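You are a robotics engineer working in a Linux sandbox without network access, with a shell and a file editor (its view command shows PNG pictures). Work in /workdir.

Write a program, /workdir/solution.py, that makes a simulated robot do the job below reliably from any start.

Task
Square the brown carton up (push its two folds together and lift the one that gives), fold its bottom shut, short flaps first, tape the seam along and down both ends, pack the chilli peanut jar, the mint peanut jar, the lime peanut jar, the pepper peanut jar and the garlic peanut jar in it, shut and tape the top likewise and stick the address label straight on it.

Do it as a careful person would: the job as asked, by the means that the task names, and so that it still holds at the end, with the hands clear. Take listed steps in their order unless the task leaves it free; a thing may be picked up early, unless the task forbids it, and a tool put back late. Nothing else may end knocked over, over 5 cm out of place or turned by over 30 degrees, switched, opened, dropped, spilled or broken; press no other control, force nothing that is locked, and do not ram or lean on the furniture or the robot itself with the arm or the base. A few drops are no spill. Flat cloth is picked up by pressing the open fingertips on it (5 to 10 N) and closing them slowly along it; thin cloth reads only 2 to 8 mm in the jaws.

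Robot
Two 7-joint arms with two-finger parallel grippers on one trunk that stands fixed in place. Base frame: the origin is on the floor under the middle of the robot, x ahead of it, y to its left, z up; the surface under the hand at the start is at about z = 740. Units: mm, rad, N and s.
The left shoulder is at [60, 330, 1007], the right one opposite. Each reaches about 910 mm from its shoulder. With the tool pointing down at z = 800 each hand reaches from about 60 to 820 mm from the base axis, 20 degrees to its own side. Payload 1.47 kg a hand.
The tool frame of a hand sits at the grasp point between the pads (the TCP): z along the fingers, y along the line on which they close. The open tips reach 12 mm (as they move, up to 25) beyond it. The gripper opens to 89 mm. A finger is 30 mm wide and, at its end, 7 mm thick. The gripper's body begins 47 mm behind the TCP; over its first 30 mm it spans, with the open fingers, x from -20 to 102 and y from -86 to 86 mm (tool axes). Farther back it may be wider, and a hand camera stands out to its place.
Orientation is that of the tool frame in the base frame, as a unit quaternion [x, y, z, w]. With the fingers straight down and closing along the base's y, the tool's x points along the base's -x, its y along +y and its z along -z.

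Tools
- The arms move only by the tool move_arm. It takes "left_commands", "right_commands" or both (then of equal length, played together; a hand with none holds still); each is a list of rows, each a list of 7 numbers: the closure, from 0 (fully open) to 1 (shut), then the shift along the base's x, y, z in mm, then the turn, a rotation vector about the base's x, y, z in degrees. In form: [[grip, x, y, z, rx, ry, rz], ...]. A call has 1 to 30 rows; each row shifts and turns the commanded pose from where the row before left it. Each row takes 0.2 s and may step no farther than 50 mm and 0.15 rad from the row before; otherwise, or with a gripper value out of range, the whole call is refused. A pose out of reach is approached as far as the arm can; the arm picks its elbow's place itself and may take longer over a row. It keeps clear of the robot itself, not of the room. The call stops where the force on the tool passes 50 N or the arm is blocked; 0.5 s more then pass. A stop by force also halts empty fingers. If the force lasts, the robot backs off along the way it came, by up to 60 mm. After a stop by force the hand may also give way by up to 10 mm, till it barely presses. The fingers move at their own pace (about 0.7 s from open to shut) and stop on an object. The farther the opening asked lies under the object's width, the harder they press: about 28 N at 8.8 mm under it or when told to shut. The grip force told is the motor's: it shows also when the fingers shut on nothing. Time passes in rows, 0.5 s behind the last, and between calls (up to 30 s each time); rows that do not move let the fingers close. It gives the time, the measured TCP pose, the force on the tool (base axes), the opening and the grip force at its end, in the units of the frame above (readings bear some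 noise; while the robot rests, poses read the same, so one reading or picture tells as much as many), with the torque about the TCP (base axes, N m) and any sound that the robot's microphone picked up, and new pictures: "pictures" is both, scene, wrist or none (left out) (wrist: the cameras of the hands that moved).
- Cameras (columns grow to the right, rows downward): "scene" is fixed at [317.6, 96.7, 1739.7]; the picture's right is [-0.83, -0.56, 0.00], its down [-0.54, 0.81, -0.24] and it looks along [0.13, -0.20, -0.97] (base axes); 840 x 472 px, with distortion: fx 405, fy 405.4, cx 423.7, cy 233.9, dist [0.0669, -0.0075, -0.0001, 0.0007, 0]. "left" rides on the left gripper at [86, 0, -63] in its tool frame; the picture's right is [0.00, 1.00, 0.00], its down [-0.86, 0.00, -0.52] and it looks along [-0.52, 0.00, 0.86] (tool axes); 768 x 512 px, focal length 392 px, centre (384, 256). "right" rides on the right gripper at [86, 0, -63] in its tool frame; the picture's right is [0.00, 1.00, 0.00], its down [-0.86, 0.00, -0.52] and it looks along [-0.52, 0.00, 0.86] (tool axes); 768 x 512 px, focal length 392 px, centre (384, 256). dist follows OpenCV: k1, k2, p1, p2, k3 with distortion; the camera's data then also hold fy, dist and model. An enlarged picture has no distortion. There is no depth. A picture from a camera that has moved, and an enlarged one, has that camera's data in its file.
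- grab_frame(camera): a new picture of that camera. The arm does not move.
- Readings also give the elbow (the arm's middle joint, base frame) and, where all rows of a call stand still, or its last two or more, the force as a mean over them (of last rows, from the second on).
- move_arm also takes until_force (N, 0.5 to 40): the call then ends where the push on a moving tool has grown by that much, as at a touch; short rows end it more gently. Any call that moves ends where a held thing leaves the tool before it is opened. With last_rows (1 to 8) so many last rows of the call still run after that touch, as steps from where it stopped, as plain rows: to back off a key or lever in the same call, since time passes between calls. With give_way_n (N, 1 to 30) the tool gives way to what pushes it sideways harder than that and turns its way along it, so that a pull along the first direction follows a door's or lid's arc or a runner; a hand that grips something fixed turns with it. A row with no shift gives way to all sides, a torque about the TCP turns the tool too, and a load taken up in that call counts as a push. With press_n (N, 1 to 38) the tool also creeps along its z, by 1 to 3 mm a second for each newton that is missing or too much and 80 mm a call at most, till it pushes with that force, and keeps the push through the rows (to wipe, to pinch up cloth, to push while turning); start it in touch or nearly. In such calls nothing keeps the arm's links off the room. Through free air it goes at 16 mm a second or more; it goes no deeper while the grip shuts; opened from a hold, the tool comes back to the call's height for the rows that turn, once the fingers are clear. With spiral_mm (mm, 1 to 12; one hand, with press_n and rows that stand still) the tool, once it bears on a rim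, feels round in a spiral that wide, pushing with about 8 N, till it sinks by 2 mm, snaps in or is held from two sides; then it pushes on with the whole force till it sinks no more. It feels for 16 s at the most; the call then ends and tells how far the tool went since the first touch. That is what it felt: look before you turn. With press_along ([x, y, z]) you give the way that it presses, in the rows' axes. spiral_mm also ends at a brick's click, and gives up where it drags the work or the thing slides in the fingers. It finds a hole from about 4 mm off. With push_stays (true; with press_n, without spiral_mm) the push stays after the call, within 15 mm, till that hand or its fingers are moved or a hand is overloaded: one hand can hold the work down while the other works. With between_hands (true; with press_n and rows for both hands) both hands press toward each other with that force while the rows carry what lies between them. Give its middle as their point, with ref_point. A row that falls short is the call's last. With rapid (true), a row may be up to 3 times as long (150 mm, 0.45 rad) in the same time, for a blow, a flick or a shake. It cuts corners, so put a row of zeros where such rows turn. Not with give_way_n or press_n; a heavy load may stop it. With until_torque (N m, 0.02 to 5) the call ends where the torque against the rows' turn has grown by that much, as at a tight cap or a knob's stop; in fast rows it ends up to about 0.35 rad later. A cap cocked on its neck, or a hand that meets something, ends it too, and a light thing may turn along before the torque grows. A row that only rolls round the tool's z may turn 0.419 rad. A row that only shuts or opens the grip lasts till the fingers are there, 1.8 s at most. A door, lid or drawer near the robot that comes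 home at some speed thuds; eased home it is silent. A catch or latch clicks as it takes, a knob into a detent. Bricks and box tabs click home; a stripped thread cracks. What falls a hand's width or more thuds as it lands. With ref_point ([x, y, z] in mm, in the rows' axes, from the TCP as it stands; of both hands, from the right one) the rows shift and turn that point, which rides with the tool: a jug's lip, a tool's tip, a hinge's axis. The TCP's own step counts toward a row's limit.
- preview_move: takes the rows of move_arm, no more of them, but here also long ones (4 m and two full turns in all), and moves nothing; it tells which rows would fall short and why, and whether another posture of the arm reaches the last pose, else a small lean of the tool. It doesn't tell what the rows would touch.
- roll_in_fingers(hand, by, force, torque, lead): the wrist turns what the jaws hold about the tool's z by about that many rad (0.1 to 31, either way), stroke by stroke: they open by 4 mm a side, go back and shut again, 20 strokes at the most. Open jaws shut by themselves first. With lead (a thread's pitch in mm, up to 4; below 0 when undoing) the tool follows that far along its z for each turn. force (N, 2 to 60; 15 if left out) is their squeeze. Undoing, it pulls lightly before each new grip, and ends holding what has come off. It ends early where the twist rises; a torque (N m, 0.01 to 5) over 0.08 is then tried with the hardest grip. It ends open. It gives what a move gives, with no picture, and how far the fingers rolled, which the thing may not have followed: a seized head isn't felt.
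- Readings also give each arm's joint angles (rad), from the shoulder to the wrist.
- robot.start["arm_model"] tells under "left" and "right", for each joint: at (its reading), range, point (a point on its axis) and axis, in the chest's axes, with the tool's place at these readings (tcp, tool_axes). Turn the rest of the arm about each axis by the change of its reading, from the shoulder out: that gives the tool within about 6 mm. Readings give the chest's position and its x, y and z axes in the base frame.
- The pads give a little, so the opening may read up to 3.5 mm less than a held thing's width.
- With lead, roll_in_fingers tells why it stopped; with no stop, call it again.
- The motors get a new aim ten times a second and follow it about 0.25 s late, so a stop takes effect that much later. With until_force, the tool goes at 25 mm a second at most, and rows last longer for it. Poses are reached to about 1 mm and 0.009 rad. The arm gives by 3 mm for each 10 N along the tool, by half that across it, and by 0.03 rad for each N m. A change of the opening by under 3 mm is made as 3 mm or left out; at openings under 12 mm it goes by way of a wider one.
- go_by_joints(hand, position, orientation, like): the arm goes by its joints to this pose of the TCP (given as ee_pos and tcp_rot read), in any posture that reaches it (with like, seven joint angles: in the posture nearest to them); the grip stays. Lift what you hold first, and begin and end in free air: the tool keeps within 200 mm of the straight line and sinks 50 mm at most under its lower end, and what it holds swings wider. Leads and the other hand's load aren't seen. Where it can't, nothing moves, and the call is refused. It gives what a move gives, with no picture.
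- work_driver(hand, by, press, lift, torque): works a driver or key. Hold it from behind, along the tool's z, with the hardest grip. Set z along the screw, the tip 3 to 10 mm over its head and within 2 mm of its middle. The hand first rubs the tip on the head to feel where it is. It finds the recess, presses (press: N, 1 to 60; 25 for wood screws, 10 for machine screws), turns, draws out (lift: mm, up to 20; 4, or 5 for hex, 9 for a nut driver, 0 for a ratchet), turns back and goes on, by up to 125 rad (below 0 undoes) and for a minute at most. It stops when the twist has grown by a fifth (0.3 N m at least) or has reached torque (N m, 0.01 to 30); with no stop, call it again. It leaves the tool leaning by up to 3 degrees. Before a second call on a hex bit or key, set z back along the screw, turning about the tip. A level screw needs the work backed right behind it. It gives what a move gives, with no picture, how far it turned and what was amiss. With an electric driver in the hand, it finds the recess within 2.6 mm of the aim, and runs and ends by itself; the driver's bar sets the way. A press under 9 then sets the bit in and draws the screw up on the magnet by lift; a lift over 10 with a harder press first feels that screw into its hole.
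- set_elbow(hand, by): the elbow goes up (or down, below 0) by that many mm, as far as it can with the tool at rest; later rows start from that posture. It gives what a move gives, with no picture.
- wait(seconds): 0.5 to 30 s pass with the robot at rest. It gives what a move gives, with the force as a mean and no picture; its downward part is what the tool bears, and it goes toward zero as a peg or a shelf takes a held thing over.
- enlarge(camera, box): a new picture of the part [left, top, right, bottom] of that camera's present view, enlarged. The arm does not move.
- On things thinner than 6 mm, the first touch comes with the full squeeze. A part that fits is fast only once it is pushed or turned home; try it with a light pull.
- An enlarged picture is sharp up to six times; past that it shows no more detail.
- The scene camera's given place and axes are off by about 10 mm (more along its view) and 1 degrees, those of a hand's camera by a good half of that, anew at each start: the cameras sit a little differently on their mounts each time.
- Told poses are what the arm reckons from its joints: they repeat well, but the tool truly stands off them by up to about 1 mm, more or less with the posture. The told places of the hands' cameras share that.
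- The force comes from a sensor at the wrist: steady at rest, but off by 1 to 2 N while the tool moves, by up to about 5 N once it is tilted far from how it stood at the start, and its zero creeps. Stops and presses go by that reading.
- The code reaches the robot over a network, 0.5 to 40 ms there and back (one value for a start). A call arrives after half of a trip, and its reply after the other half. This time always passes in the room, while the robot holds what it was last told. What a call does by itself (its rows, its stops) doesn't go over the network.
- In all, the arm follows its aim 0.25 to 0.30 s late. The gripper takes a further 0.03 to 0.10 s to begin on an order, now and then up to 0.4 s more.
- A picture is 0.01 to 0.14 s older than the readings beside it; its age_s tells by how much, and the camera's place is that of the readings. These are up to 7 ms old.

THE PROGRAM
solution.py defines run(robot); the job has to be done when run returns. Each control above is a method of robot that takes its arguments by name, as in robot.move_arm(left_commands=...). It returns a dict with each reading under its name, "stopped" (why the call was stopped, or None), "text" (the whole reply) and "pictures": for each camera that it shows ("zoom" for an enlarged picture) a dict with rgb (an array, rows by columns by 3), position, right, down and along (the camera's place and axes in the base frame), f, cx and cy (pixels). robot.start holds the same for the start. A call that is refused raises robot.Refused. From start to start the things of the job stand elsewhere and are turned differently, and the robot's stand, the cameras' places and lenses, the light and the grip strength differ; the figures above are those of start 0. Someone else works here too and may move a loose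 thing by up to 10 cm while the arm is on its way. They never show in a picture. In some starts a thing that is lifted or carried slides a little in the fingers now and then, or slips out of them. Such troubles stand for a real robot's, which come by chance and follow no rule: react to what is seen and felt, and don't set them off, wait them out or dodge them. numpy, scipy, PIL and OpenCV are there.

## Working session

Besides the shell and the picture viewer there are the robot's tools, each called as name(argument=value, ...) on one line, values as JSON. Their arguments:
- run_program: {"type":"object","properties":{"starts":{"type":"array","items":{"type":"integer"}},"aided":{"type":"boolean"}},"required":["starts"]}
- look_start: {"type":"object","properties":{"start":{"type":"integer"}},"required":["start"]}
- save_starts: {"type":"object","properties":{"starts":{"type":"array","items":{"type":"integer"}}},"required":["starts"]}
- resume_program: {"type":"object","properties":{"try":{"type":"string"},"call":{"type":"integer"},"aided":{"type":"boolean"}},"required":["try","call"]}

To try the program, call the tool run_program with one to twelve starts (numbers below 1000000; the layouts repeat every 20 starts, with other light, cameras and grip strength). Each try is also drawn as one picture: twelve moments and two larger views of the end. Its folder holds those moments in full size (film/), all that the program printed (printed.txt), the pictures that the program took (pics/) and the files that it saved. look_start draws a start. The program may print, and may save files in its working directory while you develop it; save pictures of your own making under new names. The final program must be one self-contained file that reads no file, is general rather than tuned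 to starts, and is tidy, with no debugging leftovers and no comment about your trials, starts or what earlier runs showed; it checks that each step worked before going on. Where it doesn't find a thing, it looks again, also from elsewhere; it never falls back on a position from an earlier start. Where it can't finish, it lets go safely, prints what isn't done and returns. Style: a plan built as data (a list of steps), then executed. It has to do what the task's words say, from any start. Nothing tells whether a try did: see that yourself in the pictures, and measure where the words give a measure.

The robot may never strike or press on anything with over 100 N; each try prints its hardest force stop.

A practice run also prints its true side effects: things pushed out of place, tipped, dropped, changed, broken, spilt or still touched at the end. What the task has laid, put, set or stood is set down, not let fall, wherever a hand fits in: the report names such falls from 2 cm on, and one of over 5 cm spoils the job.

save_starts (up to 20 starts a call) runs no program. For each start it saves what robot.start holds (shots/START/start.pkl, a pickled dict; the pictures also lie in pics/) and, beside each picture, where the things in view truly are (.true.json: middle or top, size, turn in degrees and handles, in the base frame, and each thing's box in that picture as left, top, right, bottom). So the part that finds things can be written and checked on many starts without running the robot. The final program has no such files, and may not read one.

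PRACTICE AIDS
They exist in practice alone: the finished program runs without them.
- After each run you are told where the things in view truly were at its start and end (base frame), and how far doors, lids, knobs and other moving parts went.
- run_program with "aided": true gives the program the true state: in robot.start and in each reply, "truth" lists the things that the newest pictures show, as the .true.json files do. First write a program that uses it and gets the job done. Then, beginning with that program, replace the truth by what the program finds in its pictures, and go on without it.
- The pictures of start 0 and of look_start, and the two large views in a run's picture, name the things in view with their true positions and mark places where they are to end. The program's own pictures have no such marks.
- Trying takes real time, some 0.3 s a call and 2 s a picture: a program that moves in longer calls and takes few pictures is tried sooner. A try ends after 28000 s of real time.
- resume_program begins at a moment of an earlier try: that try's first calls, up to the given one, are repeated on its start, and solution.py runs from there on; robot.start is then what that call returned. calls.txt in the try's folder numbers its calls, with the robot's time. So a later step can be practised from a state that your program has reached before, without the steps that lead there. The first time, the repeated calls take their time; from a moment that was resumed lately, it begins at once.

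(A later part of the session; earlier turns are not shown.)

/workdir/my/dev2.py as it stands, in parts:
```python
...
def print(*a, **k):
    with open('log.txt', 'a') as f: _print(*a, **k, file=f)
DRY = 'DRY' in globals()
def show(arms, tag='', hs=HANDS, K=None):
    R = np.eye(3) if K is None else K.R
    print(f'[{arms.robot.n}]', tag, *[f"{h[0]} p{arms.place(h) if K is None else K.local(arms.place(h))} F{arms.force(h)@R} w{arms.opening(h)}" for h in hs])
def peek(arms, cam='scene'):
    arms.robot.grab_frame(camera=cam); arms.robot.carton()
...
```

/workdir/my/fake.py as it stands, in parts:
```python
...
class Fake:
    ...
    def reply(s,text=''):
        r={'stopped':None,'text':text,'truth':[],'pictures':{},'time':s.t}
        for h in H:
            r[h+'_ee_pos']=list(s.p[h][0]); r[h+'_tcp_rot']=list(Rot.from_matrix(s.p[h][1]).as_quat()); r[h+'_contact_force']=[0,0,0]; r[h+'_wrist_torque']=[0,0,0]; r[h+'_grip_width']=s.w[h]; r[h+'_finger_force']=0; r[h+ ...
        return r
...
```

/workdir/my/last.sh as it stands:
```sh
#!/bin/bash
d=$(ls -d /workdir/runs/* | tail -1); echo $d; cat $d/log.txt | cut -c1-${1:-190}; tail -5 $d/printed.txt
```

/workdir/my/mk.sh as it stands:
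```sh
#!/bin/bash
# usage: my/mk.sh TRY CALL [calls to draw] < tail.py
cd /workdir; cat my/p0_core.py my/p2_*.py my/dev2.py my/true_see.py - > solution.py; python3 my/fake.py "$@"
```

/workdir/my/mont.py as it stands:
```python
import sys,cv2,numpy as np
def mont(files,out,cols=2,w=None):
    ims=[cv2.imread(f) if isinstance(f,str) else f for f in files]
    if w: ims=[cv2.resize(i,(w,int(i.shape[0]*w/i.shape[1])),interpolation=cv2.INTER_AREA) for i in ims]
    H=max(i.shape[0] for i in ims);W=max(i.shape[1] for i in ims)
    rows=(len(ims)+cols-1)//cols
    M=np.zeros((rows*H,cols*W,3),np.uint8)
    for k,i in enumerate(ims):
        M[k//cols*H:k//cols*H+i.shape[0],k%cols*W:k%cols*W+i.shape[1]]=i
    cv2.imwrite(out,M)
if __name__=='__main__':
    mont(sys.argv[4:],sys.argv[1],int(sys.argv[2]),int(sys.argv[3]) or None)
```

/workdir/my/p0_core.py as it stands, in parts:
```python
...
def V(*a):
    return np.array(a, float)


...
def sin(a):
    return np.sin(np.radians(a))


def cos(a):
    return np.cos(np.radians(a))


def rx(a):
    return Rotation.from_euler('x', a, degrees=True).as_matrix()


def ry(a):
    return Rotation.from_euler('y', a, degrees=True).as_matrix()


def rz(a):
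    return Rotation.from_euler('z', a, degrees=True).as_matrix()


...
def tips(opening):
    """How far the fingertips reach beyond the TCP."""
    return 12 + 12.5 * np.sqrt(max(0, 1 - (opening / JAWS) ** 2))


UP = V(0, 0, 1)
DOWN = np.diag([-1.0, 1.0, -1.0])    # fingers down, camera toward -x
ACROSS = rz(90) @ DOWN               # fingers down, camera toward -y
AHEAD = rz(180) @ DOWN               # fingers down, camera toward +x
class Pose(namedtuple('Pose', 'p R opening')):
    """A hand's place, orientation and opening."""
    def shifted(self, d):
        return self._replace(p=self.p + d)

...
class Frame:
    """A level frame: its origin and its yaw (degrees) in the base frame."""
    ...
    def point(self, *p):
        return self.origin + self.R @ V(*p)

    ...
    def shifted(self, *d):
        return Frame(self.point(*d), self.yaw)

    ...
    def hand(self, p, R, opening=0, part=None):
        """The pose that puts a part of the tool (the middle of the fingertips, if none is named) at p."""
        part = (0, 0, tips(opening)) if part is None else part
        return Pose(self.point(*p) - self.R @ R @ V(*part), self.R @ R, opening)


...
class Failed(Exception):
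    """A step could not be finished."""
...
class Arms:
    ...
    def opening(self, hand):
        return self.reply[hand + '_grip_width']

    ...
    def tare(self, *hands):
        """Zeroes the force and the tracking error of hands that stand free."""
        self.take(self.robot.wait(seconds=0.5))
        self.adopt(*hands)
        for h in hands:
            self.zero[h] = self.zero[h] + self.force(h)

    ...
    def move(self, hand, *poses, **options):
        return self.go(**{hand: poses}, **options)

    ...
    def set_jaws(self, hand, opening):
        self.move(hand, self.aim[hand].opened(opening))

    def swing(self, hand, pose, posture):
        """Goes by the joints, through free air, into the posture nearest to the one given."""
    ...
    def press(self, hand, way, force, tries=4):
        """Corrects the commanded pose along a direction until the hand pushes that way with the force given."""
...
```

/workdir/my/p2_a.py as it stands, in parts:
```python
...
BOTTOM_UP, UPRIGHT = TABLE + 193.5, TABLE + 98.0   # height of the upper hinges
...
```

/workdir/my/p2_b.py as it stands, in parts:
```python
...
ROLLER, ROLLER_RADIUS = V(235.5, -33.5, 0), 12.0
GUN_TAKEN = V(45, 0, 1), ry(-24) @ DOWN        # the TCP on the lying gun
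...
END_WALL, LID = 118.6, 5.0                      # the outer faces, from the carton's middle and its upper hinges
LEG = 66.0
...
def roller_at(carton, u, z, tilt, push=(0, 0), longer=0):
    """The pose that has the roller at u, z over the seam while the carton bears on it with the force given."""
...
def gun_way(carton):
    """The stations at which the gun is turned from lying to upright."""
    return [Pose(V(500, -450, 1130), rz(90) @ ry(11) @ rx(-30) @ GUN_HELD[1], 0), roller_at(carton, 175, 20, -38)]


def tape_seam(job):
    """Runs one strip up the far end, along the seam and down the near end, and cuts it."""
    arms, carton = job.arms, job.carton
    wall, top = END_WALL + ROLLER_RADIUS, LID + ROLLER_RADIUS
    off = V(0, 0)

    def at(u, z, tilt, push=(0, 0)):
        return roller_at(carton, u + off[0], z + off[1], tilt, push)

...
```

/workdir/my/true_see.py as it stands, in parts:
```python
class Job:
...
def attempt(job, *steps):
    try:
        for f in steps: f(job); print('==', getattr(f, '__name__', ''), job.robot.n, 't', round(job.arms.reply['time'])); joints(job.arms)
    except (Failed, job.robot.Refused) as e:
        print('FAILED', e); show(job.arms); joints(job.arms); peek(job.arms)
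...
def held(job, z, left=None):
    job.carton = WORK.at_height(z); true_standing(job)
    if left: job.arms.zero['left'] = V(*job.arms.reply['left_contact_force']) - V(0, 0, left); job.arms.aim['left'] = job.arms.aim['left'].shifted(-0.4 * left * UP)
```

resume_program(try="042_start15", call=80, aided=true)

```text
start 15: the program ran to its end; ended at 230 s after 43 calls; force stops 0; side effects: carton front bottom is still touched; tape gun is still touched; picture: runs/043_start15/film.png
truly, at the start (base frame, mm): brown carton middle [475.0, -125.0, 742.0], turned -90.0 degrees; chilli peanut jar middle [373.0, 166.0, 788.0], turned -99.0 degrees; brown carton inside top [430.0, -125.0, 838.0], turned -90.0 degrees; mint peanut jar middle [419.0, 74.0, 788.0], turned -90.0 degrees; lime peanut jar middle [465.0, 166.0, 788.0], turned -81.0 degrees; pepper peanut jar middle [511.0, 74.0, 788.0], turned -99.0 degrees; garlic peanut jar middle [557.0, 166.0, 788.0], turned -90.0 degrees; address label middle [669.0, 85.0, 815.0], turned -90.0 degrees; brown carton left bottom flap middle [380.0, -105.0, 749.0], turned to 0.0 degrees (shut 90.0, open 0.0); brown carton front bottom flap middle [376.0, -125.0, 742.0], turned to 0.0 degrees (shut 90.0, open 0.0); brown carton left wall middle [475.0, -105.0, 749.0], turned to 2.0 degrees (shut 90.0, open 0.0); jar board middle [465.0, 120.0, 745.0], turned -90.0 degrees; brown carton back bottom flap middle [376.0, -315.0, 752.0], turned to 0.0 degrees (shut 90.0, open 0.0); brown carton back wall middle [475.0, -315.0, 752.0], turned to 178.0 degrees (shut 90.0, open 0.0); brown carton left top flap middle [570.0, -105.0, 749.0], turned to 0.0 degrees (shut 90.0, open 0.0); brown carton front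 top flap middle [574.0, -125.0, 742.0], turned to 0.0 degrees (shut 90.0, open 0.0)
truly, at the end (base frame, mm): brown carton middle [589.0, -86.0, 886.0], turned 136.0 degrees; chilli peanut jar middle [373.0, 166.0, 788.0], turned -99.0 degrees; brown carton inside top [522.0, -156.0, 931.0], turned 136.0 degrees; mint peanut jar middle [419.0, 74.0, 788.0], turned -90.0 degrees; lime peanut jar middle [465.0, 166.0, 788.0], turned -81.0 degrees; pepper peanut jar middle [511.0, 74.0, 788.0], turned -99.0 degrees; garlic peanut jar middle [557.0, 166.0, 788.0], turned -90.0 degrees; address label middle [669.0, 85.0, 815.0], turned -90.0 degrees; brown carton front bottom flap middle [555.0, -121.0, 937.0], turned to 90.2 degrees (shut 90.0, open 0.0); red tape gun middle [370.0, -9.0, 1018.0], turned -47.0 degrees; brown carton right bottom flap middle [469.0, -107.0, 933.0], turned to 90.0 degrees (shut 90.0, open 0.0); brown carton back bottom flap middle [483.0, -186.0, 937.0], turned to 90.1 degrees (shut 90.0, open 0.0); brown carton right wall middle [435.0, -73.0, 886.0], turned to 88.0 degrees (shut 90.0, open 0.0); brown carton left bottom flap middle [570.0, -200.0, 933.0], turned to 90.0 degrees (shut 90.0, open 0.0); brown carton left wall middle [603.0, -235.0, 886.0], turned to 88.0 degrees (shut 90.0, open 0.0); brown carton back wall middle [450.0, -221.0, 886.0], turned to 92.0 degrees (shut 90.0, open 0.0)
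truly, parts that move: brown carton left bottom flap turns from 90 (shut) to 0 (open) degrees: 0 at the start, 0 to 90 on the way, 90 at the end; brown carton front bottom flap turns from 90 (shut) to 0 (open) degrees: 0 at the start, 0 to 90.3 on the way, 90.2 at the end; brown carton left wall turns from 90 (shut) to 0 (open) degrees: 2 at the start, 2 to 88 on the way, 88 at the end; brown carton back bottom flap turns from 90 (shut) to 0 (open) degrees: 0 at the start, 0 to 90.3 on the way, 90.1 at the end; brown carton back wall turns from 90 (shut) to 0 (open) degrees: 178 at the start, 92 to 178 on the way, 92 at the end; brown carton left top flap turns from 90 (shut) to 0 (open) degrees: 0 at the start, 0 to 0 on the way, 0 at the end; brown carton front top flap turns from 90 (shut) to 0 (open) degrees: 0 at the start, 0 to 0 on the way, 0 at the end; brown carton right bottom flap turns from 90 (shut) to 0 (open) degrees: 90 at the start, 90 to 90 on the way, 90 at the end
```

```bash
cd /workdir; my/last.sh 150 
```

```text
/workdir/runs/043_start15
   [1] carton [589, -83, 886] yaw 136 tilt 90 in [522, -153, 931]  Bb=90 Fb=90 Lb=90 Rb=90 Rt=0 Bw=92 Rw=88
   true [ 519.5 -150.5  886. ] -44.0 expected [ 510.  -148.   933.5] -42
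[4] 131 -61 -38 l p[-63.1  -4.3  29. ] F[-0.1 -0.1 17.4] w0.0 r p[272.    1.7  76.9] F[ 5.6 -0.2  0.2] w21.9
[0. 0.]
   [5] carton [589, -83, 886] yaw 136 tilt 90 in [522, -153, 931]  Bb=90 Fb=90 Lb=90 Rb=90 Rt=0 Bw=92 Rw=88
   [6 move_arm] heard: rip
[6] 131 -30 -38 l p[-63.1  -4.3  29. ] F[-0.3  0.1 17.3] w0.0 r p[271.8   2.  107.8] F[ 4.6 -0.2 -0.5] w21.9
   [7 move_arm] heard: rip, rip
[7] 131 5 -35 l p[-63.1  -4.3  29. ] F[-0.  -0.3 17.3] w0.0 r p[262.5   3.6 151.9] F[3.2 0.1 2.4] w21.9
[8] 130 9 -26 l p[-63.1  -4.3  29. ] F[ 0.3 -0.1 17. ] w0.0 r p[239.8   3.2 171. ] F[ 1.8 -0.2  0.7] w21.9
[9] 127 13 -18 l p[-63.1  -4.3  29. ] F[ 0.4 -0.  17.2] w0.0 r p[212.8   3.4 189. ] F[ 1.7 -0.3  1.1] w21.9
[10] 123 16 -9 l p[-63.1  -4.3  29. ] F[ 0.4  0.1 17. ] w0.0 r p[184.9   3.4 201.2] F[ 2.2 -0.6  1.8] w21.9
[11] 119 17 0 l p[-63.1  -4.3  29. ] F[ 0.4 -0.1 17.1] w0.0 r p[154.    3.5 209. ] F[ 2.5 -0.5  1.8] w21.9
   [12 move_arm] heard: rip
[12] 90 17 0 l p[-63.1  -4.3  29. ] F[ 0.8 -0.2 16.8] w0.0 r p[124.7   3.8 211.2] F[ 1.1 -0.5  6.8] w21.9
   [13 move_arm] heard: rip
[13] 65 17 0 l p[-63.1  -4.3  29. ] F[ 1.  -0.2 17. ] w0.0 r p[ 99.5   3.5 211.3] F[ 0.8 -0.5  6.7] w21.9
   [14 move_arm] heard: rip
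[14] 45 17 0 l p[-62.9  -4.3  29. ] F[ 0.9 -0.1 16.8] w0.0 r p[ 78.8   3.6 211.3] F[ 1.  -0.5  7. ] w21.9
   [15] carton [589, -83, 886] yaw 136 tilt 90 in [522, -153, 931]  Bb=90 Fb=90 Lb=90 Rb=90 Rt=0 Bw=92 Rw=88
   [16] carton [589, -83, 886] yaw 136 tilt 90 in [522, -153, 931]  Bb=90 Fb=90 Lb=90 Rb=90 Rt=0 Bw=92 Rw=88
   [21 move_arm] heard: rip, rip
[21] 0 17 0 l p[-40.6  71.2  32.8] F[-6.   0.6 16.8] w0.0 r p[ 34.4   3.6 211.1] F[ 1.  -0.5  7.5] w21.9
   [22 move_arm] heard: rip
[22] -40 17 5 l p[-40.5  71.1  32.8] F[-5.9  0.2 16.4] w0.0 r p[-23.3   3.6 213.5] F[ 1.  -0.1  7.6] w21.9
   [23 move_arm] heard: rip, rip
[23] -80 17 15 l p[-40.5  71.1  32.8] F[-5.7  0.4 16.4] w0.0 r p[-100.1    3.9  213.3] F[ 1.  -0.3  7.5] w21.9
   [24 move_arm] heard: rip
[24] -119 17 25 l p[-40.4  70.9  32.8] F[-6.3  0.3 16.9] w0.0 r p[-173.8    4.2  202.6] F[ 0.3 -0.7 -0.5] w21.9
   [25] carton [588, -85, 886] yaw 136 tilt 90 in [520, -155, 931]  Bb=90 Fb=90 Lb=90 Rb=90 Bw=92 Lw=88 Rw=88
   [26] carton [588, -85, 886] yaw 136 tilt 90 in [520, -155, 931]  Bb=90 Fb=90 Lb=90 Rb=90 Bw=92 Lw=88 Rw=88
[27] -123 16 36 l p[-40.4  70.9  32.8] F[-6.   0.3 16.7] w0.0 r p[-211.8    4.3  188.9] F[ 0.3 -0.8 -0.6] w21.9
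[28] -127 13 48 l p[-40.1  71.1  32.9] F[-5.9  0.3 16.5] w0.0 r p[-248.3    3.9  165.5] F[ 0.4 -0.7 -0.6] w21.9
[29] -130 9 61 l p[-40.1  71.1  32.9] F[-5.8  0.3 16.7] w0.0 r p[-278.4    3.8  134.8] F[ 0.4 -1.  -0.4] w21.9
[30] -131 5 72 l p[-40.1  71.1  32.9] F[-5.7  0.2 16.4] w0.0 r p[-300.9    3.4   99.9] F[ 0.6 -0.8 -0.3] w21.9
[31] -131 -30 75 l p[-40.1  71.   32.9] F[-5.1  0.5 16.2] w0.0 r p[-308.     3.3   55.4] F[-2.2 -0.8  0. ] w21.9
[32] -131 -61 75 l p[-39.9  71.   32.9] F[-4.8  0.2 16.4] w0.0 r p[-307.9    3.6   24.3] F[-2.7 -0.7 -0.1] w21.9
   [33] carton [588, -86, 886] yaw 136 tilt 90 in [521, -155, 931]  Bb=90 Fb=90 Lb=90 Rb=90 Bw=92 Lw=88 Rw=88
   [34] carton [588, -86, 886] yaw 136 tilt 90 in [521, -155, 931]  Bb=90 Fb=90 Lb=90 Rb=90 Bw=92 Lw=88 Rw=88
== tape_seam 34 t 215
   q [0.07, 0.81, 0.66, 1.15, 0.27, 1.44, -1.81] [-0.14, -1.42, 1.63, 2.66, 0.08, 0.17, 0.15]
[35] cut 0 60 l p[-39.6  70.8  32.9] F[-4.1  0.1 16.1] w0.0 r p[-279.7    2.9   66.8] F[-2.1 -0.6 -0.5] w21.9
[36] cut 0 50 l p[-39.6  70.9  32.9] F[-3.9 -0.1 16.2] w0.0 r p[-254.1    2.5   91.2] F[-2.7 -0.7 -0.3] w21.9
   [37 move_arm] heard: snap
[37] cut 0 42 l p[-39.4  70.6  32.8] F[-3.3  0.1 15.9] w0.0 r p[-232.4    3.4  106.8] F[-3.8 -0.7  0.4] w21.9
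[38] cut -1 37 l p[-38.9  70.4  32.8] F[-1.5 -0.1 15.2] w0.0 r p[-220.8    3.8  117.5] F[-7.6 -1.   3.4] w21.9
[39] cut -3 33 l p[-38.8  70.7  32.8] F[-0.2 -0.1 14.9] w0.0 r p[-211.5    3.9  124.8] F[-9.5 -1.4  6.3] w22.5
[40] cut -15 33 l p[-38.8  70.8  32.8] F[-1.4  0.  15.7] w0.0 r p[-224.1    3.2  119.8] F[ 0.2 -0.8 -0.4] w21.9
[41] cut -40 33 l p[-38.8  70.8  32.8] F[-1.4  0.1 15.6] w0.0 r p[-249.4    3.2  119.2] F[ 0.4 -0.6 -0.3] w21.9
   [42] carton [589, -86, 886] yaw 136 tilt 90 in [522, -156, 931]  Bb=90 Fb=90 Lb=90 Rb=90 Bw=92 Lw=88 Rw=88
   [43] carton [589, -86, 886] yaw 136 tilt 90 in [522, -156, 931]  Bb=90 Fb=90 Lb=90 Rb=90 Bw=92 Lw=88 Rw=88
== cut_tape 43 t 230
   q [0.07, 0.81, 0.66, 1.16, 0.27, 1.44, -1.81] [0.1, -0.83, 0.94, 2.74, 0.14, 0.08, -0.08]
```

```bash
cd /workdir; ls runs/043_start15/pics | grep png; cd runs/043_start15; python3 ../../my/mont.py ../../my/a.png 2 640 $(ls pics/*_left.png | tail -4)
```

```text
105_scene.png
109_scene.png
121_scene.png
122_left.png
132_scene.png
133_left.png
141_scene.png
142_left.png
151_scene.png
152_left.png
```

View /workdir/my/a.png

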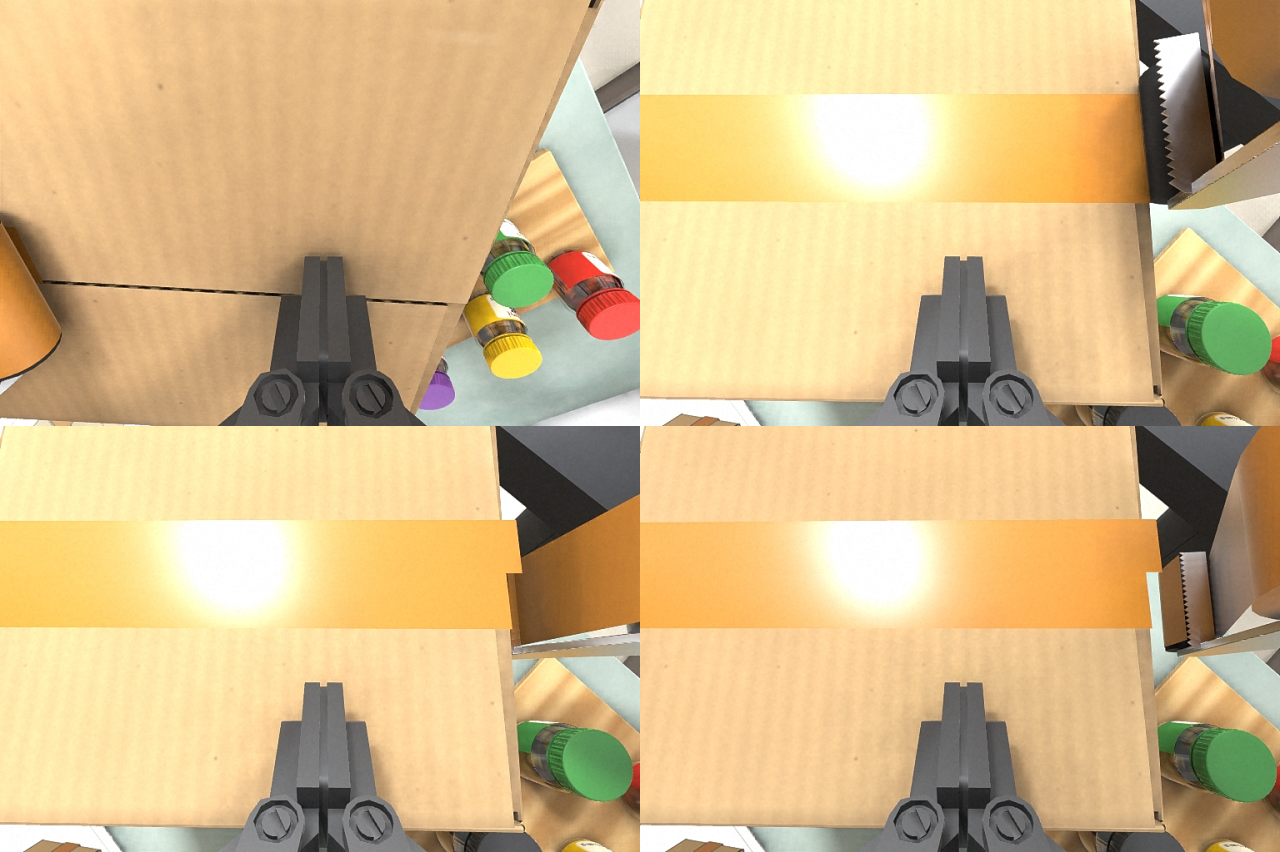

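View /workdir/runs/043_start15/film.png

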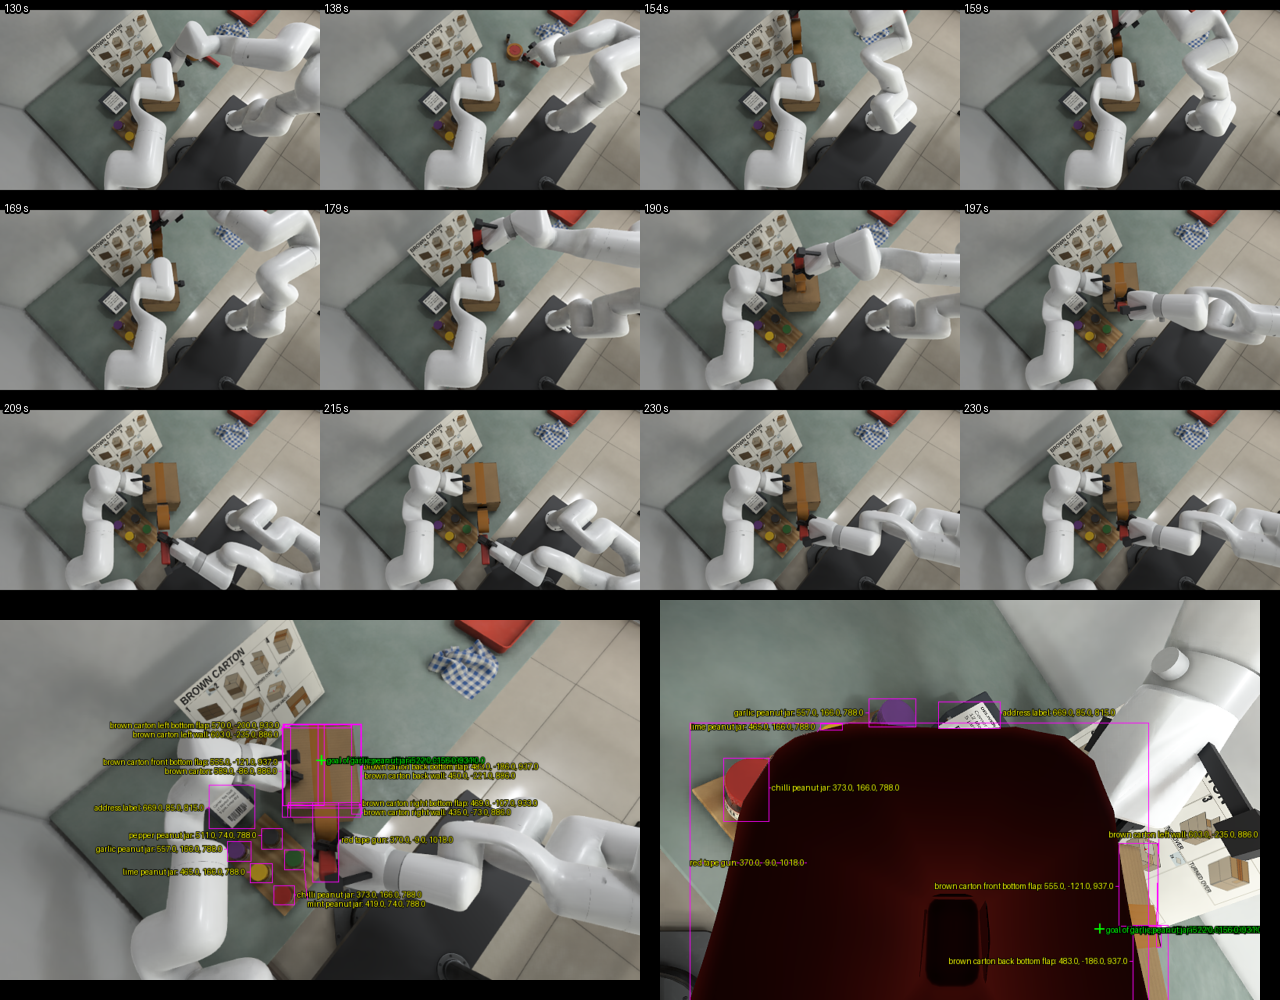

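```bash
cd /workdir; cat >> my/p2_b.py <<'EOF'

def put_gun_back(job):
    arms, gun, carton = job.arms, job.gun, job.carton

    def grasp(up, opening):
        return gun.hand(GUN_TAKEN[0] + up * UP, GUN_TAKEN[1], opening, part=(0, 0, 0))

    here = arms.aim['left']
    arms.move('left', here.shifted(20 * UP), here.shifted(carton.R @ V(-40, 130, 110)))
    arms.move('right', roller_at(carton, -170, 50, 25), roller_at(carton, 0, 60, 0), roller_at(carton, 150, 60, -30),
              gun_way(carton)[0], grasp(250, 0), grasp(60, 0), step=25, turn=5.5)
    arms.holds['right'] = None
    arms.move('right', grasp(1, 0), step=8, rest=1)
    show(arms, 'gun down', ['right'])
    arms.set_jaws('right', 54)
    arms.move('right', grasp(40, 54), grasp(220, 54), step=25)

EOF
cat >> my/true_see.py <<'EOF'
def camera_at(target, distance, yaw, pitch, opening=0):
    R = rz(yaw) @ ry(31.15 - pitch) @ DOWN
    return Pose(V(*target) - R @ V(-0.517, 0, 0.856) * distance - R @ V(86, 0, -63), R, opening)
EOF
my/mk.sh 043_start15 121 <<'EOF'
def run(robot):
    job=Job(robot); held(job,BOTTOM_UP,16); job.arms.holds['right']='gun'; a=job.arms
    def look(job):
        K=job.carton
        a.swing('left',camera_at(K.point(-118,0,-30),230,K.yaw-25,52),(0.6,-0.5,0,2.4,0,0.8,-2.2)); peek(a,'left')
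        a.move('right',camera_at(K.point(118,0,-30),260,K.yaw+120,45)); peek(a,'right'); peek(a)
    attempt(job,true_gun,put_gun_back,look)
EOF
tail -3 runs/043_start15/calls.txt
```

```text
call 1: left stretched 0.46 row 4 [ 598.   51. 1076.]; left UNREACHABLE -7.43 row 4 [ 598.   51. 1076.] q[ 0.   1.   0.9  0.5  0.   2.  -1.7]
call 8 swing left: far from like [2.04, -0.72, -1.1, 2.25, -0.68, 0.97, -3.05]; wall -53
call 9 swing left: far from like [2.04, -0.72, -1.1, 2.25, -0.68, 0.97, -3.05]; wall -53
dry ok 13 calls 32 s {'left': array([ 2. , -0.7, -1.1,  2.2, -0.7,  1. , -3. ]), 'right': array([ 0.3,  0.1, -0.4,  1.7,  0.3,  1.3,  1.6])}
121 230.3 s move_arm
122 230.4 s grab_frame
123 230.4 s grab_frame
```

```bash
cd /workdir; sed -i "s/here.shifted(carton.R @ V(-40, 130, 110)))/here.shifted(V(-60, 170, 110)))/" my/p2_b.py
my/mk.sh 043_start15 121 <<'EOF'
def run(robot):
    job=Job(robot); held(job,BOTTOM_UP,16); job.arms.holds['right']='gun'; a=job.arms
    def look(job):
        K=job.carton
        a.move('right',camera_at(K.point(118,0,-30),260,K.yaw+120,45)); peek(a,'right'); peek(a)
        a.move('left',Pose(V(380,230,1100),a.aim['left'].R,0))
        a.move('left',camera_at(K.point(-118,0,-30),260,K.yaw-45,45)); peek(a,'left')
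    attempt(job,true_gun,put_gun_back,look)
EOF
```

```text
call 12: left limit 0.0 j7 row 13; left jump -1.34 row 7; left wall -40.0 link 3 row 12
dry ok 13 calls 31 s {'left': array([ 2.9, -1.7, -0.7,  1.9, -1.4,  2.2, -3. ]), 'right': array([ 0.3,  0.1, -0.4,  1.7,  0.3,  1.3,  1.6])}
```

```bash
cd /workdir; my/mk.sh 043_start15 121 <<'EOF'
def run(robot):
    job=Job(robot); held(job,BOTTOM_UP,16); job.arms.holds['right']='gun'; a=job.arms
    def look(job):
        K=job.carton
        a.move('right',camera_at(K.point(118,0,-30),260,K.yaw+120,45)); peek(a,'right'); peek(a)
        a.move('left',Pose(V(450,180,1100),AHEAD,0),camera_at(K.point(-118,0,-30),260,K.yaw-55,45)); peek(a,'left')
    attempt(job,true_gun,put_gun_back,look)
EOF
```

```text
dry ok 12 calls 32 s {'left': array([-1. , -0.5,  1.3,  1.9,  0.7,  1.4,  1.6]), 'right': array([ 0.3,  0.1, -0.4,  1.7,  0.3,  1.3,  1.6])}
```

resume_program(try="043_start15", call=121, aided=true)

```text
start 15: the program ran to its end; ended at 266 s after 13 calls; force stops 0; side effects: none; picture: runs/044_start15/film.png
truly, at the start (base frame, mm): brown carton middle [475.0, -125.0, 742.0], turned -90.0 degrees; chilli peanut jar middle [373.0, 166.0, 788.0], turned -99.0 degrees; brown carton inside top [430.0, -125.0, 838.0], turned -90.0 degrees; mint peanut jar middle [419.0, 74.0, 788.0], turned -90.0 degrees; lime peanut jar middle [465.0, 166.0, 788.0], turned -81.0 degrees; pepper peanut jar middle [511.0, 74.0, 788.0], turned -99.0 degrees; garlic peanut jar middle [557.0, 166.0, 788.0], turned -90.0 degrees; address label middle [669.0, 85.0, 815.0], turned -90.0 degrees; brown carton left bottom flap middle [380.0, -105.0, 749.0], turned to 0.0 degrees (shut 90.0, open 0.0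); brown carton front bottom flap middle [376.0, -125.0, 742.0], turned to 0.0 degrees (shut 90.0, open 0.0); brown carton left wall middle [475.0, -105.0, 749.0], turned to 2.0 degrees (shut 90.0, open 0.0); jar board middle [465.0, 120.0, 745.0], turned -90.0 degrees; brown carton back bottom flap middle [376.0, -315.0, 752.0], turned to 0.0 degrees (shut 90.0, open 0.0); brown carton back wall middle [475.0, -315.0, 752.0], turned to 178.0 degrees (shut 90.0, open 0.0); brown carton left top flap middle [570.0, -105.0, 749.0], turned to 0.0 degrees (shut 90.0, open 0.0); brown carton front top flap middle [574.0, -125.0, 742.0], turned to 0.0 degrees (shut 90.0, open 0.0)
truly, at the end (base frame, mm): brown carton middle [589.0, -86.0, 886.0], turned 136.0 degrees; chilli peanut jar middle [373.0, 166.0, 788.0], turned -99.0 degrees; brown carton inside top [522.0, -155.0, 931.0], turned 136.0 degrees; mint peanut jar middle [419.0, 74.0, 788.0], turned -90.0 degrees; garlic peanut jar middle [557.0, 166.0, 788.0], turned -90.0 degrees; address label middle [669.0, 85.0, 815.0], turned -90.0 degrees; brown carton right bottom flap middle [469.0, -106.0, 933.0], turned to 90.0 degrees (shut 90.0, open 0.0); brown carton left bottom flap middle [570.0, -200.0, 933.0], turned to 90.0 degrees (shut 90.0, open 0.0); brown carton right wall middle [435.0, -72.0, 886.0], turned to 88.0 degrees (shut 90.0, open 0.0); brown carton left wall middle [603.0, -234.0, 886.0], turned to 88.0 degrees (shut 90.0, open 0.0); brown carton back bottom flap middle [483.0, -186.0, 937.0], turned to 90.1 degrees (shut 90.0, open 0.0); brown carton front bottom flap middle [555.0, -120.0, 937.0], turned to 90.2 degrees (shut 90.0, open 0.0); brown carton back wall middle [450.0, -220.0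, 886.0], turned to 92.0 degrees (shut 90.0, open 0.0); brown carton right top flap middle [435.0, -72.0, 792.0], turned to 0.3 degrees (shut 90.0, open 0.0); brown carton left top flap middle [603.0, -234.0, 792.0], turned to 0.2 degrees (shut 90.0, open 0.0); brown carton front top flap middle [589.0, -85.0, 788.0], turned to -0.6 degrees (shut 90.0, open 0.0)
truly, parts that move: brown carton left bottom flap turns from 90 (shut) to 0 (open) degrees: 0 at the start, 0 to 90 on the way, 90 at the end; brown carton front bottom flap turns from 90 (shut) to 0 (open) degrees: 0 at the start, 0 to 90.3 on the way, 90.2 at the end; brown carton left wall turns from 90 (shut) to 0 (open) degrees: 2 at the start, 2 to 88 on the way, 88 at the end; brown carton back bottom flap turns from 90 (shut) to 0 (open) degrees: 0 at the start, 0 to 90.3 on the way, 90.1 at the end; brown carton back wall turns from 90 (shut) to 0 (open) degrees: 178 at the start, 92 to 178 on the way, 92 at the end; brown carton left top flap turns from 90 (shut) to 0 (open) degrees: 0 at the start, 0 to 0.2 on the way, 0.2 at the end; brown carton front top flap turns from 90 (shut) to 0 (open) degrees: 0 at the start, -0.6 to 0 on the way, -0.6 at the end; brown carton right bottom flap turns from 90 (shut) to 0 (open) degrees: 90 at the start, 90 to 90 on the way, 90 at the end
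```

```bash
cd /workdir; my/last.sh 150; cd $(ls -d runs/* | tail -1); python3 ../../my/mont.py ../../my/a.png 2 640 $(ls pics/*.png | tail -4) 
```

```text
/workdir/runs/044_start15
   [1] carton [589, -86, 886] yaw 136 tilt 90 in [522, -156, 931]  Bb=90 Fb=90 Lb=90 Rb=90 Bw=92 Lw=88 Rw=88
   true [ 519.5 -153.5  886. ] -44.0 expected [ 510.  -148.   933.5] -42
== true_gun 1 t 230
   q [0.07, 0.81, 0.66, 1.16, 0.27, 1.44, -1.81] [0.1, -0.83, 0.94, 2.74, 0.14, 0.08, -0.08]
[6] gun down r p[ 457.  -553.3  770.8] F[ 0.3 -0.2 -1.7] w21.9
== put_gun_back 8 t 257
   q [-0.38, 0.31, 0.7, 1.56, 0.45, 1.67, -2.05] [-0.2, -0.31, -0.37, 2.41, 0.18, 0.67, 2.44]
   [10] carton [589, -86, 886] yaw 136 tilt 90 in [522, -155, 931]  Bb=90 Fb=90 Lb=90 Rb=90 Lt=0 Bw=92 Lw=88 Rw=88
   [11] carton [589, -86, 886] yaw 136 tilt 90 in [522, -155, 931]  Bb=90 Fb=90 Lb=90 Rb=90 Lt=0 Bw=92 Lw=88 Rw=88
   [13] carton [589, -86, 886] yaw 136 tilt 90 in [522, -155, 931]  Bb=90 Fb=90 Lb=90 Rb=90 Rt=0 Bw=92 Lw=88 Rw=88
== look 13 t 266
   q [-1.06, -0.42, 1.41, 1.86, 0.68, 1.35, 1.63] [0.11, 0.12, -0.21, 1.71, 0.28, 1.29, 1.65]
```

View /workdir/my/a.png

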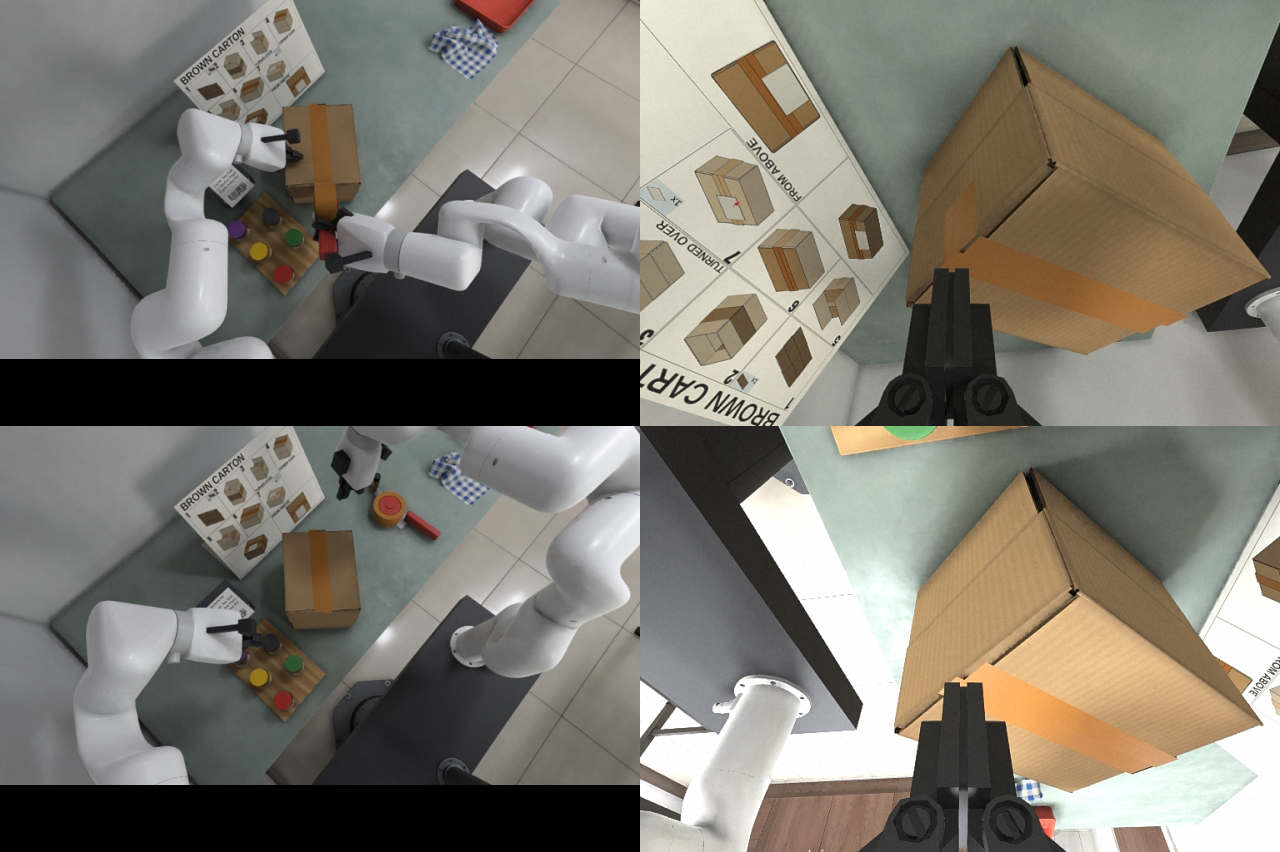

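```bash
cd /workdir; python3 - <<'E'
s=open('my/p2_b.py').read()
a=s.index("def tape_seam"); b=s.index("def put_gun_back")
s=s[:a]+'''def seam_station(s):
    """The roller's middle and the outward normal (degrees from the far wall's) at s, in mm along the strip from its middle."""
    arc = ROLLER_RADIUS * np.pi / 2
    beyond = abs(s) - END_WALL
    lean = np.clip(beyond / arc, 0, 1) * 90
    u, z = min(abs(s), END_WALL) + ROLLER_RADIUS * sin(lean), LID + ROLLER_RADIUS * cos(lean) - max(0, beyond - arc)
    return np.sign(s) * u, z, 90 - np.sign(s) * lean


CORNER = END_WALL + ROLLER_RADIUS * np.pi / 2
STRIP_END = CORNER + LEG
TILTS = (-STRIP_END, -CORNER, -END_WALL, -80, 0, END_WALL, CORNER, STRIP_END), (75, 72, 28, 15, 0, 0, -35, -38)


class Roller:
    """Rolls the gun along the strip and keeps its push by correcting where the carton is taken to be."""

    def __init__(self, arms, carton):
        self.arms, self.carton, self.off = arms, carton, np.zeros(2)

    def pose(self, s, force, gap=0, tilt=None):
        u, z, angle = seam_station(s)
        normal = V(cos(angle), sin(angle))
        u, z = V(u, z) + self.off + gap * normal
        return roller_at(self.carton, u, z, np.interp(s, *TILTS) if tilt is None else tilt, force * normal)

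    def roll(self, *stations, force):
        """Returns once the roller presses at the last station."""
        angle = seam_station(stations[-1])[2]
        normal = V(cos(angle), sin(angle))
        for _ in range(7):
            self.arms.move('right', *[self.pose(s, force) for s in stations], step=6, turn=3, rest=1)
            felt = (self.arms.force('right') @ self.carton.R)[::2] @ normal
            print('[%d] s %.0f felt %.1f' % (self.arms.robot.n, stations[-1], felt), self.off, self.arms.force('right') @ self.carton.R, self.arms.opening('right'), 'left', self.arms.force('left') @ self.carton.R)
            if DRY: return
            self.off -= normal * np.clip((force - felt) * np.interp(angle, [0, 90, 180], [1.0, 0.45, 1.0]), -3, 3.5)
            if felt > 0.75 * force:
                return
            stations = stations[-1:]
        raise Failed('the roller does not meet the carton')


def tape_seam(job, begin=0):
    """Runs one strip up the far end, along the seam and down the near end, and cuts it."""
    arms, carton = job.arms, job.carton
    roller = job.roller = Roller(arms, carton)

    def brace(z):
        return carton.hand((-40, 66, z), rx(-42) @ ACROSS, part=(-15, 0, tips(0)))

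    if begin == 0:
        arms.press('left', -UP, 18)
        arms.move('right', roller.pose(STRIP_END, 0, 14), step=20, turn=5)
        arms.tare('right')
        for stations in ([STRIP_END], [CORNER + 35], [CORNER + 4], [CORNER, CORNER - 9]):
            roller.roll(*stations, force=6)
        for stations in ([END_WALL + 4, END_WALL - 4], [85], [45]):
            roller.roll(*stations, force=7)
        arms.move('left', arms.aim['left'].shifted(20 * UP), brace(25), brace(8), step=15)
        arms.tare('left')
        arms.move('left', brace(-4), step=4, rest=2)
        arms.press('left', -UP, 18)
        for stations in ([0, -20], [-80]):
            roller.roll(*stations, force=7)
    roller.roll(-END_WALL + 10, force=7)
    for stations in ([-END_WALL, -END_WALL - 4], [-END_WALL - 9], [-END_WALL - 14], [-CORNER], [-CORNER - 10], [-CORNER - 35], [-STRIP_END]):
        roller.roll(*stations, force=6)


def cut_tape(job):
    arms, roller = job.arms, job.roller
    for tilt, force in ((55, 5), (46, 4.5), (42, 4), (39, 3), (36, 2)):
        arms.heard = ''
        arms.move('right', roller.pose(-STRIP_END, force, tilt=tilt), step=5, turn=2.5, rest=1)
        show(arms, f'cut {tilt}', K=job.carton)
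        if 'snap' in arms.heard:
            break
    arms.move('right', roller.pose(-STRIP_END, 0, 35, tilt), step=8)


'''+s[b:]
open('my/p2_b.py','w').write(s)
E
grep -c . runs/043_start15/calls.txt; sed -n 101,104p runs/043_start15/calls.txt
my/mk.sh 043_start15 103 <<'EOF'
def run(robot):
    job=Job(robot); held(job,BOTTOM_UP,16); a=job.arms; a.holds['right']='gun'; job.carton=K=Frame((519.5,-150.5,BOTTOM_UP),-44)
    a.zero['right']=V(*a.reply['right_contact_force'])-K.R@V(1,-0.3,7.5); a.aim['right']=roller_at(K,-80,17,15,(0,7))
    def look(job):
        a.move('left',Pose(V(450,180,1100),AHEAD,0),camera_at(K.point(-118,0,-30),260,K.yaw-55,45)); peek(a,'left')
    attempt(job,true_gun,lambda j:tape_seam(j,1),cut_tape,put_gun_back,look)
EOF
```

```text
123
101 187.7 s move_arm
102 190.5 s move_arm
103 193.8 s move_arm
104 197.2 s move_arm
dry ok 23 calls 57 s {'left': array([-1.1, -0.4,  1.4,  1.8,  0.6,  1.4,  1.6]), 'right': array([-0.2, -0.3, -0.4,  2.4,  0.1,  0.7,  2.5])}
```

resume_program(try="043_start15", call=103, aided=true)

```text
start 15: the program ran to its end; ended at 259 s after 28 calls; force stops 0; side effects: none; picture: runs/045_start15/film.png
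truly, at the start (base frame, mm): brown carton middle [475.0, -125.0, 742.0], turned -90.0 degrees; chilli peanut jar middle [373.0, 166.0, 788.0], turned -99.0 degrees; brown carton inside top [430.0, -125.0, 838.0], turned -90.0 degrees; mint peanut jar middle [419.0, 74.0, 788.0], turned -90.0 degrees; lime peanut jar middle [465.0, 166.0, 788.0], turned -81.0 degrees; pepper peanut jar middle [511.0, 74.0, 788.0], turned -99.0 degrees; garlic peanut jar middle [557.0, 166.0, 788.0], turned -90.0 degrees; address label middle [669.0, 85.0, 815.0], turned -90.0 degrees; brown carton left bottom flap middle [380.0, -105.0, 749.0], turned to 0.0 degrees (shut 90.0, open 0.0); brown carton front bottom flap middle [376.0, -125.0, 742.0], turned to 0.0 degrees (shut 90.0, open 0.0); brown carton left wall middle [475.0, -105.0, 749.0], turned to 2.0 degrees (shut 90.0, open 0.0); jar board middle [465.0, 120.0, 745.0], turned -90.0 degrees; brown carton back bottom flap middle [376.0, -315.0, 752.0], turned to 0.0 degrees (shut 90.0, open 0.0); brown carton back wall middle [475.0, -315.0, 752.0], turned to 178.0 degrees (shut 90.0, open 0.0); brown carton left top flap middle [570.0, -105.0, 749.0], turned to 0.0 degrees (shut 90.0, open 0.0); brown carton front top flap middle [574.0, -125.0, 742.0], turned to 0.0 degrees (shut 90.0, open 0.0)
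truly, at the end (base frame, mm): brown carton middle [589.0, -86.0, 886.0], turned 136.0 degrees; chilli peanut jar middle [373.0, 166.0, 788.0], turned -99.0 degrees; brown carton inside top [523.0, -156.0, 931.0], turned 136.0 degrees; mint peanut jar middle [419.0, 74.0, 788.0], turned -90.0 degrees; garlic peanut jar middle [557.0, 166.0, 788.0], turned -90.0 degrees; address label middle [669.0, 85.0, 815.0], turned -90.0 degrees; brown carton right bottom flap middle [469.0, -107.0, 933.0], turned to 90.0 degrees (shut 90.0, open 0.0); brown carton right wall middle [436.0, -73.0, 886.0], turned to 88.0 degrees (shut 90.0, open 0.0); brown carton front bottom flap middle [556.0, -121.0, 937.0], turned to 90.2 degrees (shut 90.0, open 0.0); brown carton back bottom flap middle [484.0, -187.0, 937.0], turned to 90.2 degrees (shut 90.0, open 0.0); red tape gun middle [506.0, -534.0, 769.0], turned 0.0 degrees; brown carton right top flap middle [436.0, -73.0, 792.0], turned to 0.3 degrees (shut 90.0, open 0.0); brown carton left bottom flap middle [571.0, -200.0, 933.0], turned to 90.0 degrees (shut 90.0, open 0.0); brown carton back wall middle [451.0, -221.0, 886.0], turned to 92.0 degrees (shut 90.0, open 0.0); brown carton front top flap middle [590.0, -86.0, 788.0], turned to -0.4 degrees (shut 90.0, open 0.0); jar board middle [465.0, 120.0, 745.0], turned -90.0 degrees
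truly, parts that move: brown carton left bottom flap turns from 90 (shut) to 0 (open) degrees: 0 at the start, 0 to 90 on the way, 90 at the end; brown carton front bottom flap turns from 90 (shut) to 0 (open) degrees: 0 at the start, 0 to 90.3 on the way, 90.2 at the end; brown carton left wall turns from 90 (shut) to 0 (open) degrees: 2 at the start, 2 to 88 on the way, 88 at the end; brown carton back bottom flap turns from 90 (shut) to 0 (open) degrees: 0 at the start, 0 to 90.3 on the way, 90.2 at the end; brown carton back wall turns from 90 (shut) to 0 (open) degrees: 178 at the start, 92 to 178 on the way, 92 at the end; brown carton left top flap turns from 90 (shut) to 0 (open) degrees: 0 at the start, 0 to 0 on the way, 0 at the end; brown carton front top flap turns from 90 (shut) to 0 (open) degrees: 0 at the start, -0.4 to 0 on the way, -0.4 at the end; brown carton right bottom flap turns from 90 (shut) to 0 (open) degrees: 90 at the start, 90 to 90 on the way, 90 at the end
```

```bash
cd /workdir; my/last.sh 150; cd $(ls -d runs/* | tail -1); python3 ../../my/mont.py ../../my/a.png 1 640 $(ls pics/*.png | tail -1) 
```

```text
/workdir/runs/045_start15
   [1] carton [588, -85, 886] yaw 136 tilt 90 in [520, -155, 931]  Bb=90 Fb=90 Lb=90 Rb=90 Bw=92 Lw=88 Rw=88
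   true [ 518. -152.  886.] -44.0 expected [ 510.  -148.   933.5] -42
== true_gun 1 t 194
   q [0.07, 0.81, 0.65, 1.15, 0.27, 1.44, -1.81] [0.42, -0.62, 0.15, 2.54, 0.37, 0.29, -0.65]
   [2 move_arm] heard: rip
[2] s -109 felt 7.8 [0. 0.] [ 0.1 -0.6  7.8] 21.9 left [-0.4 -0.1 16.3]
[3] s -123 felt -0.5 [0.  0.4] [ 0.4 -0.6 -0.4] 21.9 left [-0.5 -0.1 16.5]
[4] s -123 felt 1.2 [ 1.1 -2.9] [-2.2 -0.6  0.5] 21.9 left [ 0.   0.  16.2]
[5] s -123 felt 4.5 [ 2.  -5.5] [-4.  -0.6  3.4] 21.9 left [ 0.1  0.1 16. ]
[6] s -128 felt 5.3 [ 2.3 -6.3] [-4.  -0.4  3.5] 21.9 left [ 0.4 -0.  15.7]
   [7 move_arm] heard: rip
[7] s -133 felt 3.8 [ 2.7 -6.7] [-4.  -1.1  0.4] 21.9 left [ 1.9 -0.4 15.6]
[8] s -133 felt 5.1 [ 4.4 -7.4] [-5.1 -1.   1. ] 21.9 left [ 2.2 -0.7 15.4]
[9] s -137 felt 3.8 [ 5.1 -7.7] [-3.8 -0.1 -0.8] 22.5 left [ 3.6 -0.7 15.2]
[10] s -137 felt 5.5 [ 7.3 -7.7] [-5.5 -0.3  0.2] 22.5 left [ 3.7 -0.6 15.1]
[11] s -147 felt 6.3 [ 7.8 -7.7] [-6.3 -0.4  0.2] 22.5 left [ 4.7 -0.9 14.8]
   [12 move_arm] heard: rip
[12] s -172 felt 5.4 [ 7.5 -7.7] [-5.4 -0.8  0.2] 22.5 left [ 4.9 -0.7 14.6]
[13] s -203 felt 4.5 [ 8.1 -7.7] [-4.5 -0.2 -0. ] 22.5 left [ 5.1 -1.  14.8]
== <lambda> 13 t 215
   q [0.07, 0.81, 0.66, 1.16, 0.27, 1.43, -1.81] [-0.16, -1.43, 1.65, 2.67, 0.1, 0.14, 0.16]
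[14] cut 55 l p[-38.7  70.7  32.6] F[ 5.4 -0.6 14.7] w0.0 r p[-260.2    4.6   75.8] F[-4.7 -0.6 -0.2] w22.8
[15] cut 46 l p[-38.6  70.8  32.6] F[ 5.8 -0.7 14.4] w0.0 r p[-237.     4.4   96.3] F[-6.5 -0.5  0.8] w22.8
[16] cut 42 l p[-38.2  71.   32.7] F[ 7.  -0.2 14.4] w0.0 r p[-229.1    4.9  105.7] F[-9.9 -0.5  3.8] w22.8
[17] cut 39 l p[-38.1  71.1  32.7] F[ 7.6 -0.1 13.9] w0.0 r p[-222.8    5.3  111.4] F[-12.   -1.3   6.2] w22.8
[18] cut 36 l p[-37.8  71.1  32.7] F[ 8.6 -0.2 13.6] w0.0 r p[-216.7    5.3  116.8] F[-13.3  -1.7   8. ] w22.8
== cut_tape 19 t 226
   q [0.07, 0.81, 0.66, 1.16, 0.27, 1.43, -1.82] [0.04, -0.84, 1.0, 2.75, 0.13, 0.04, -0.06]
   [21 move_arm] heard: snap
[24] gun down r p[ 456.7 -550.8  770.6] F[-0.1 -1.5  2.6] w21.9
== put_gun_back 26 t 252
   q [-0.38, 0.31, 0.7, 1.56, 0.45, 1.67, -2.05] [-0.24, -0.32, -0.33, 2.42, 0.18, 0.68, 2.45]
   [28] carton [589, -86, 886] yaw 136 tilt 90 in [523, -156, 931]  Bb=90 Fb=90 Lb=90 Rb=90 Rt=0 Bw=92 Rw=88
== look 28 t 259
   q [-1.06, -0.42, 1.42, 1.86, 0.68, 1.35, 1.63] [-0.24, -0.32, -0.33, 2.42, 0.18, 0.68, 2.45]
```

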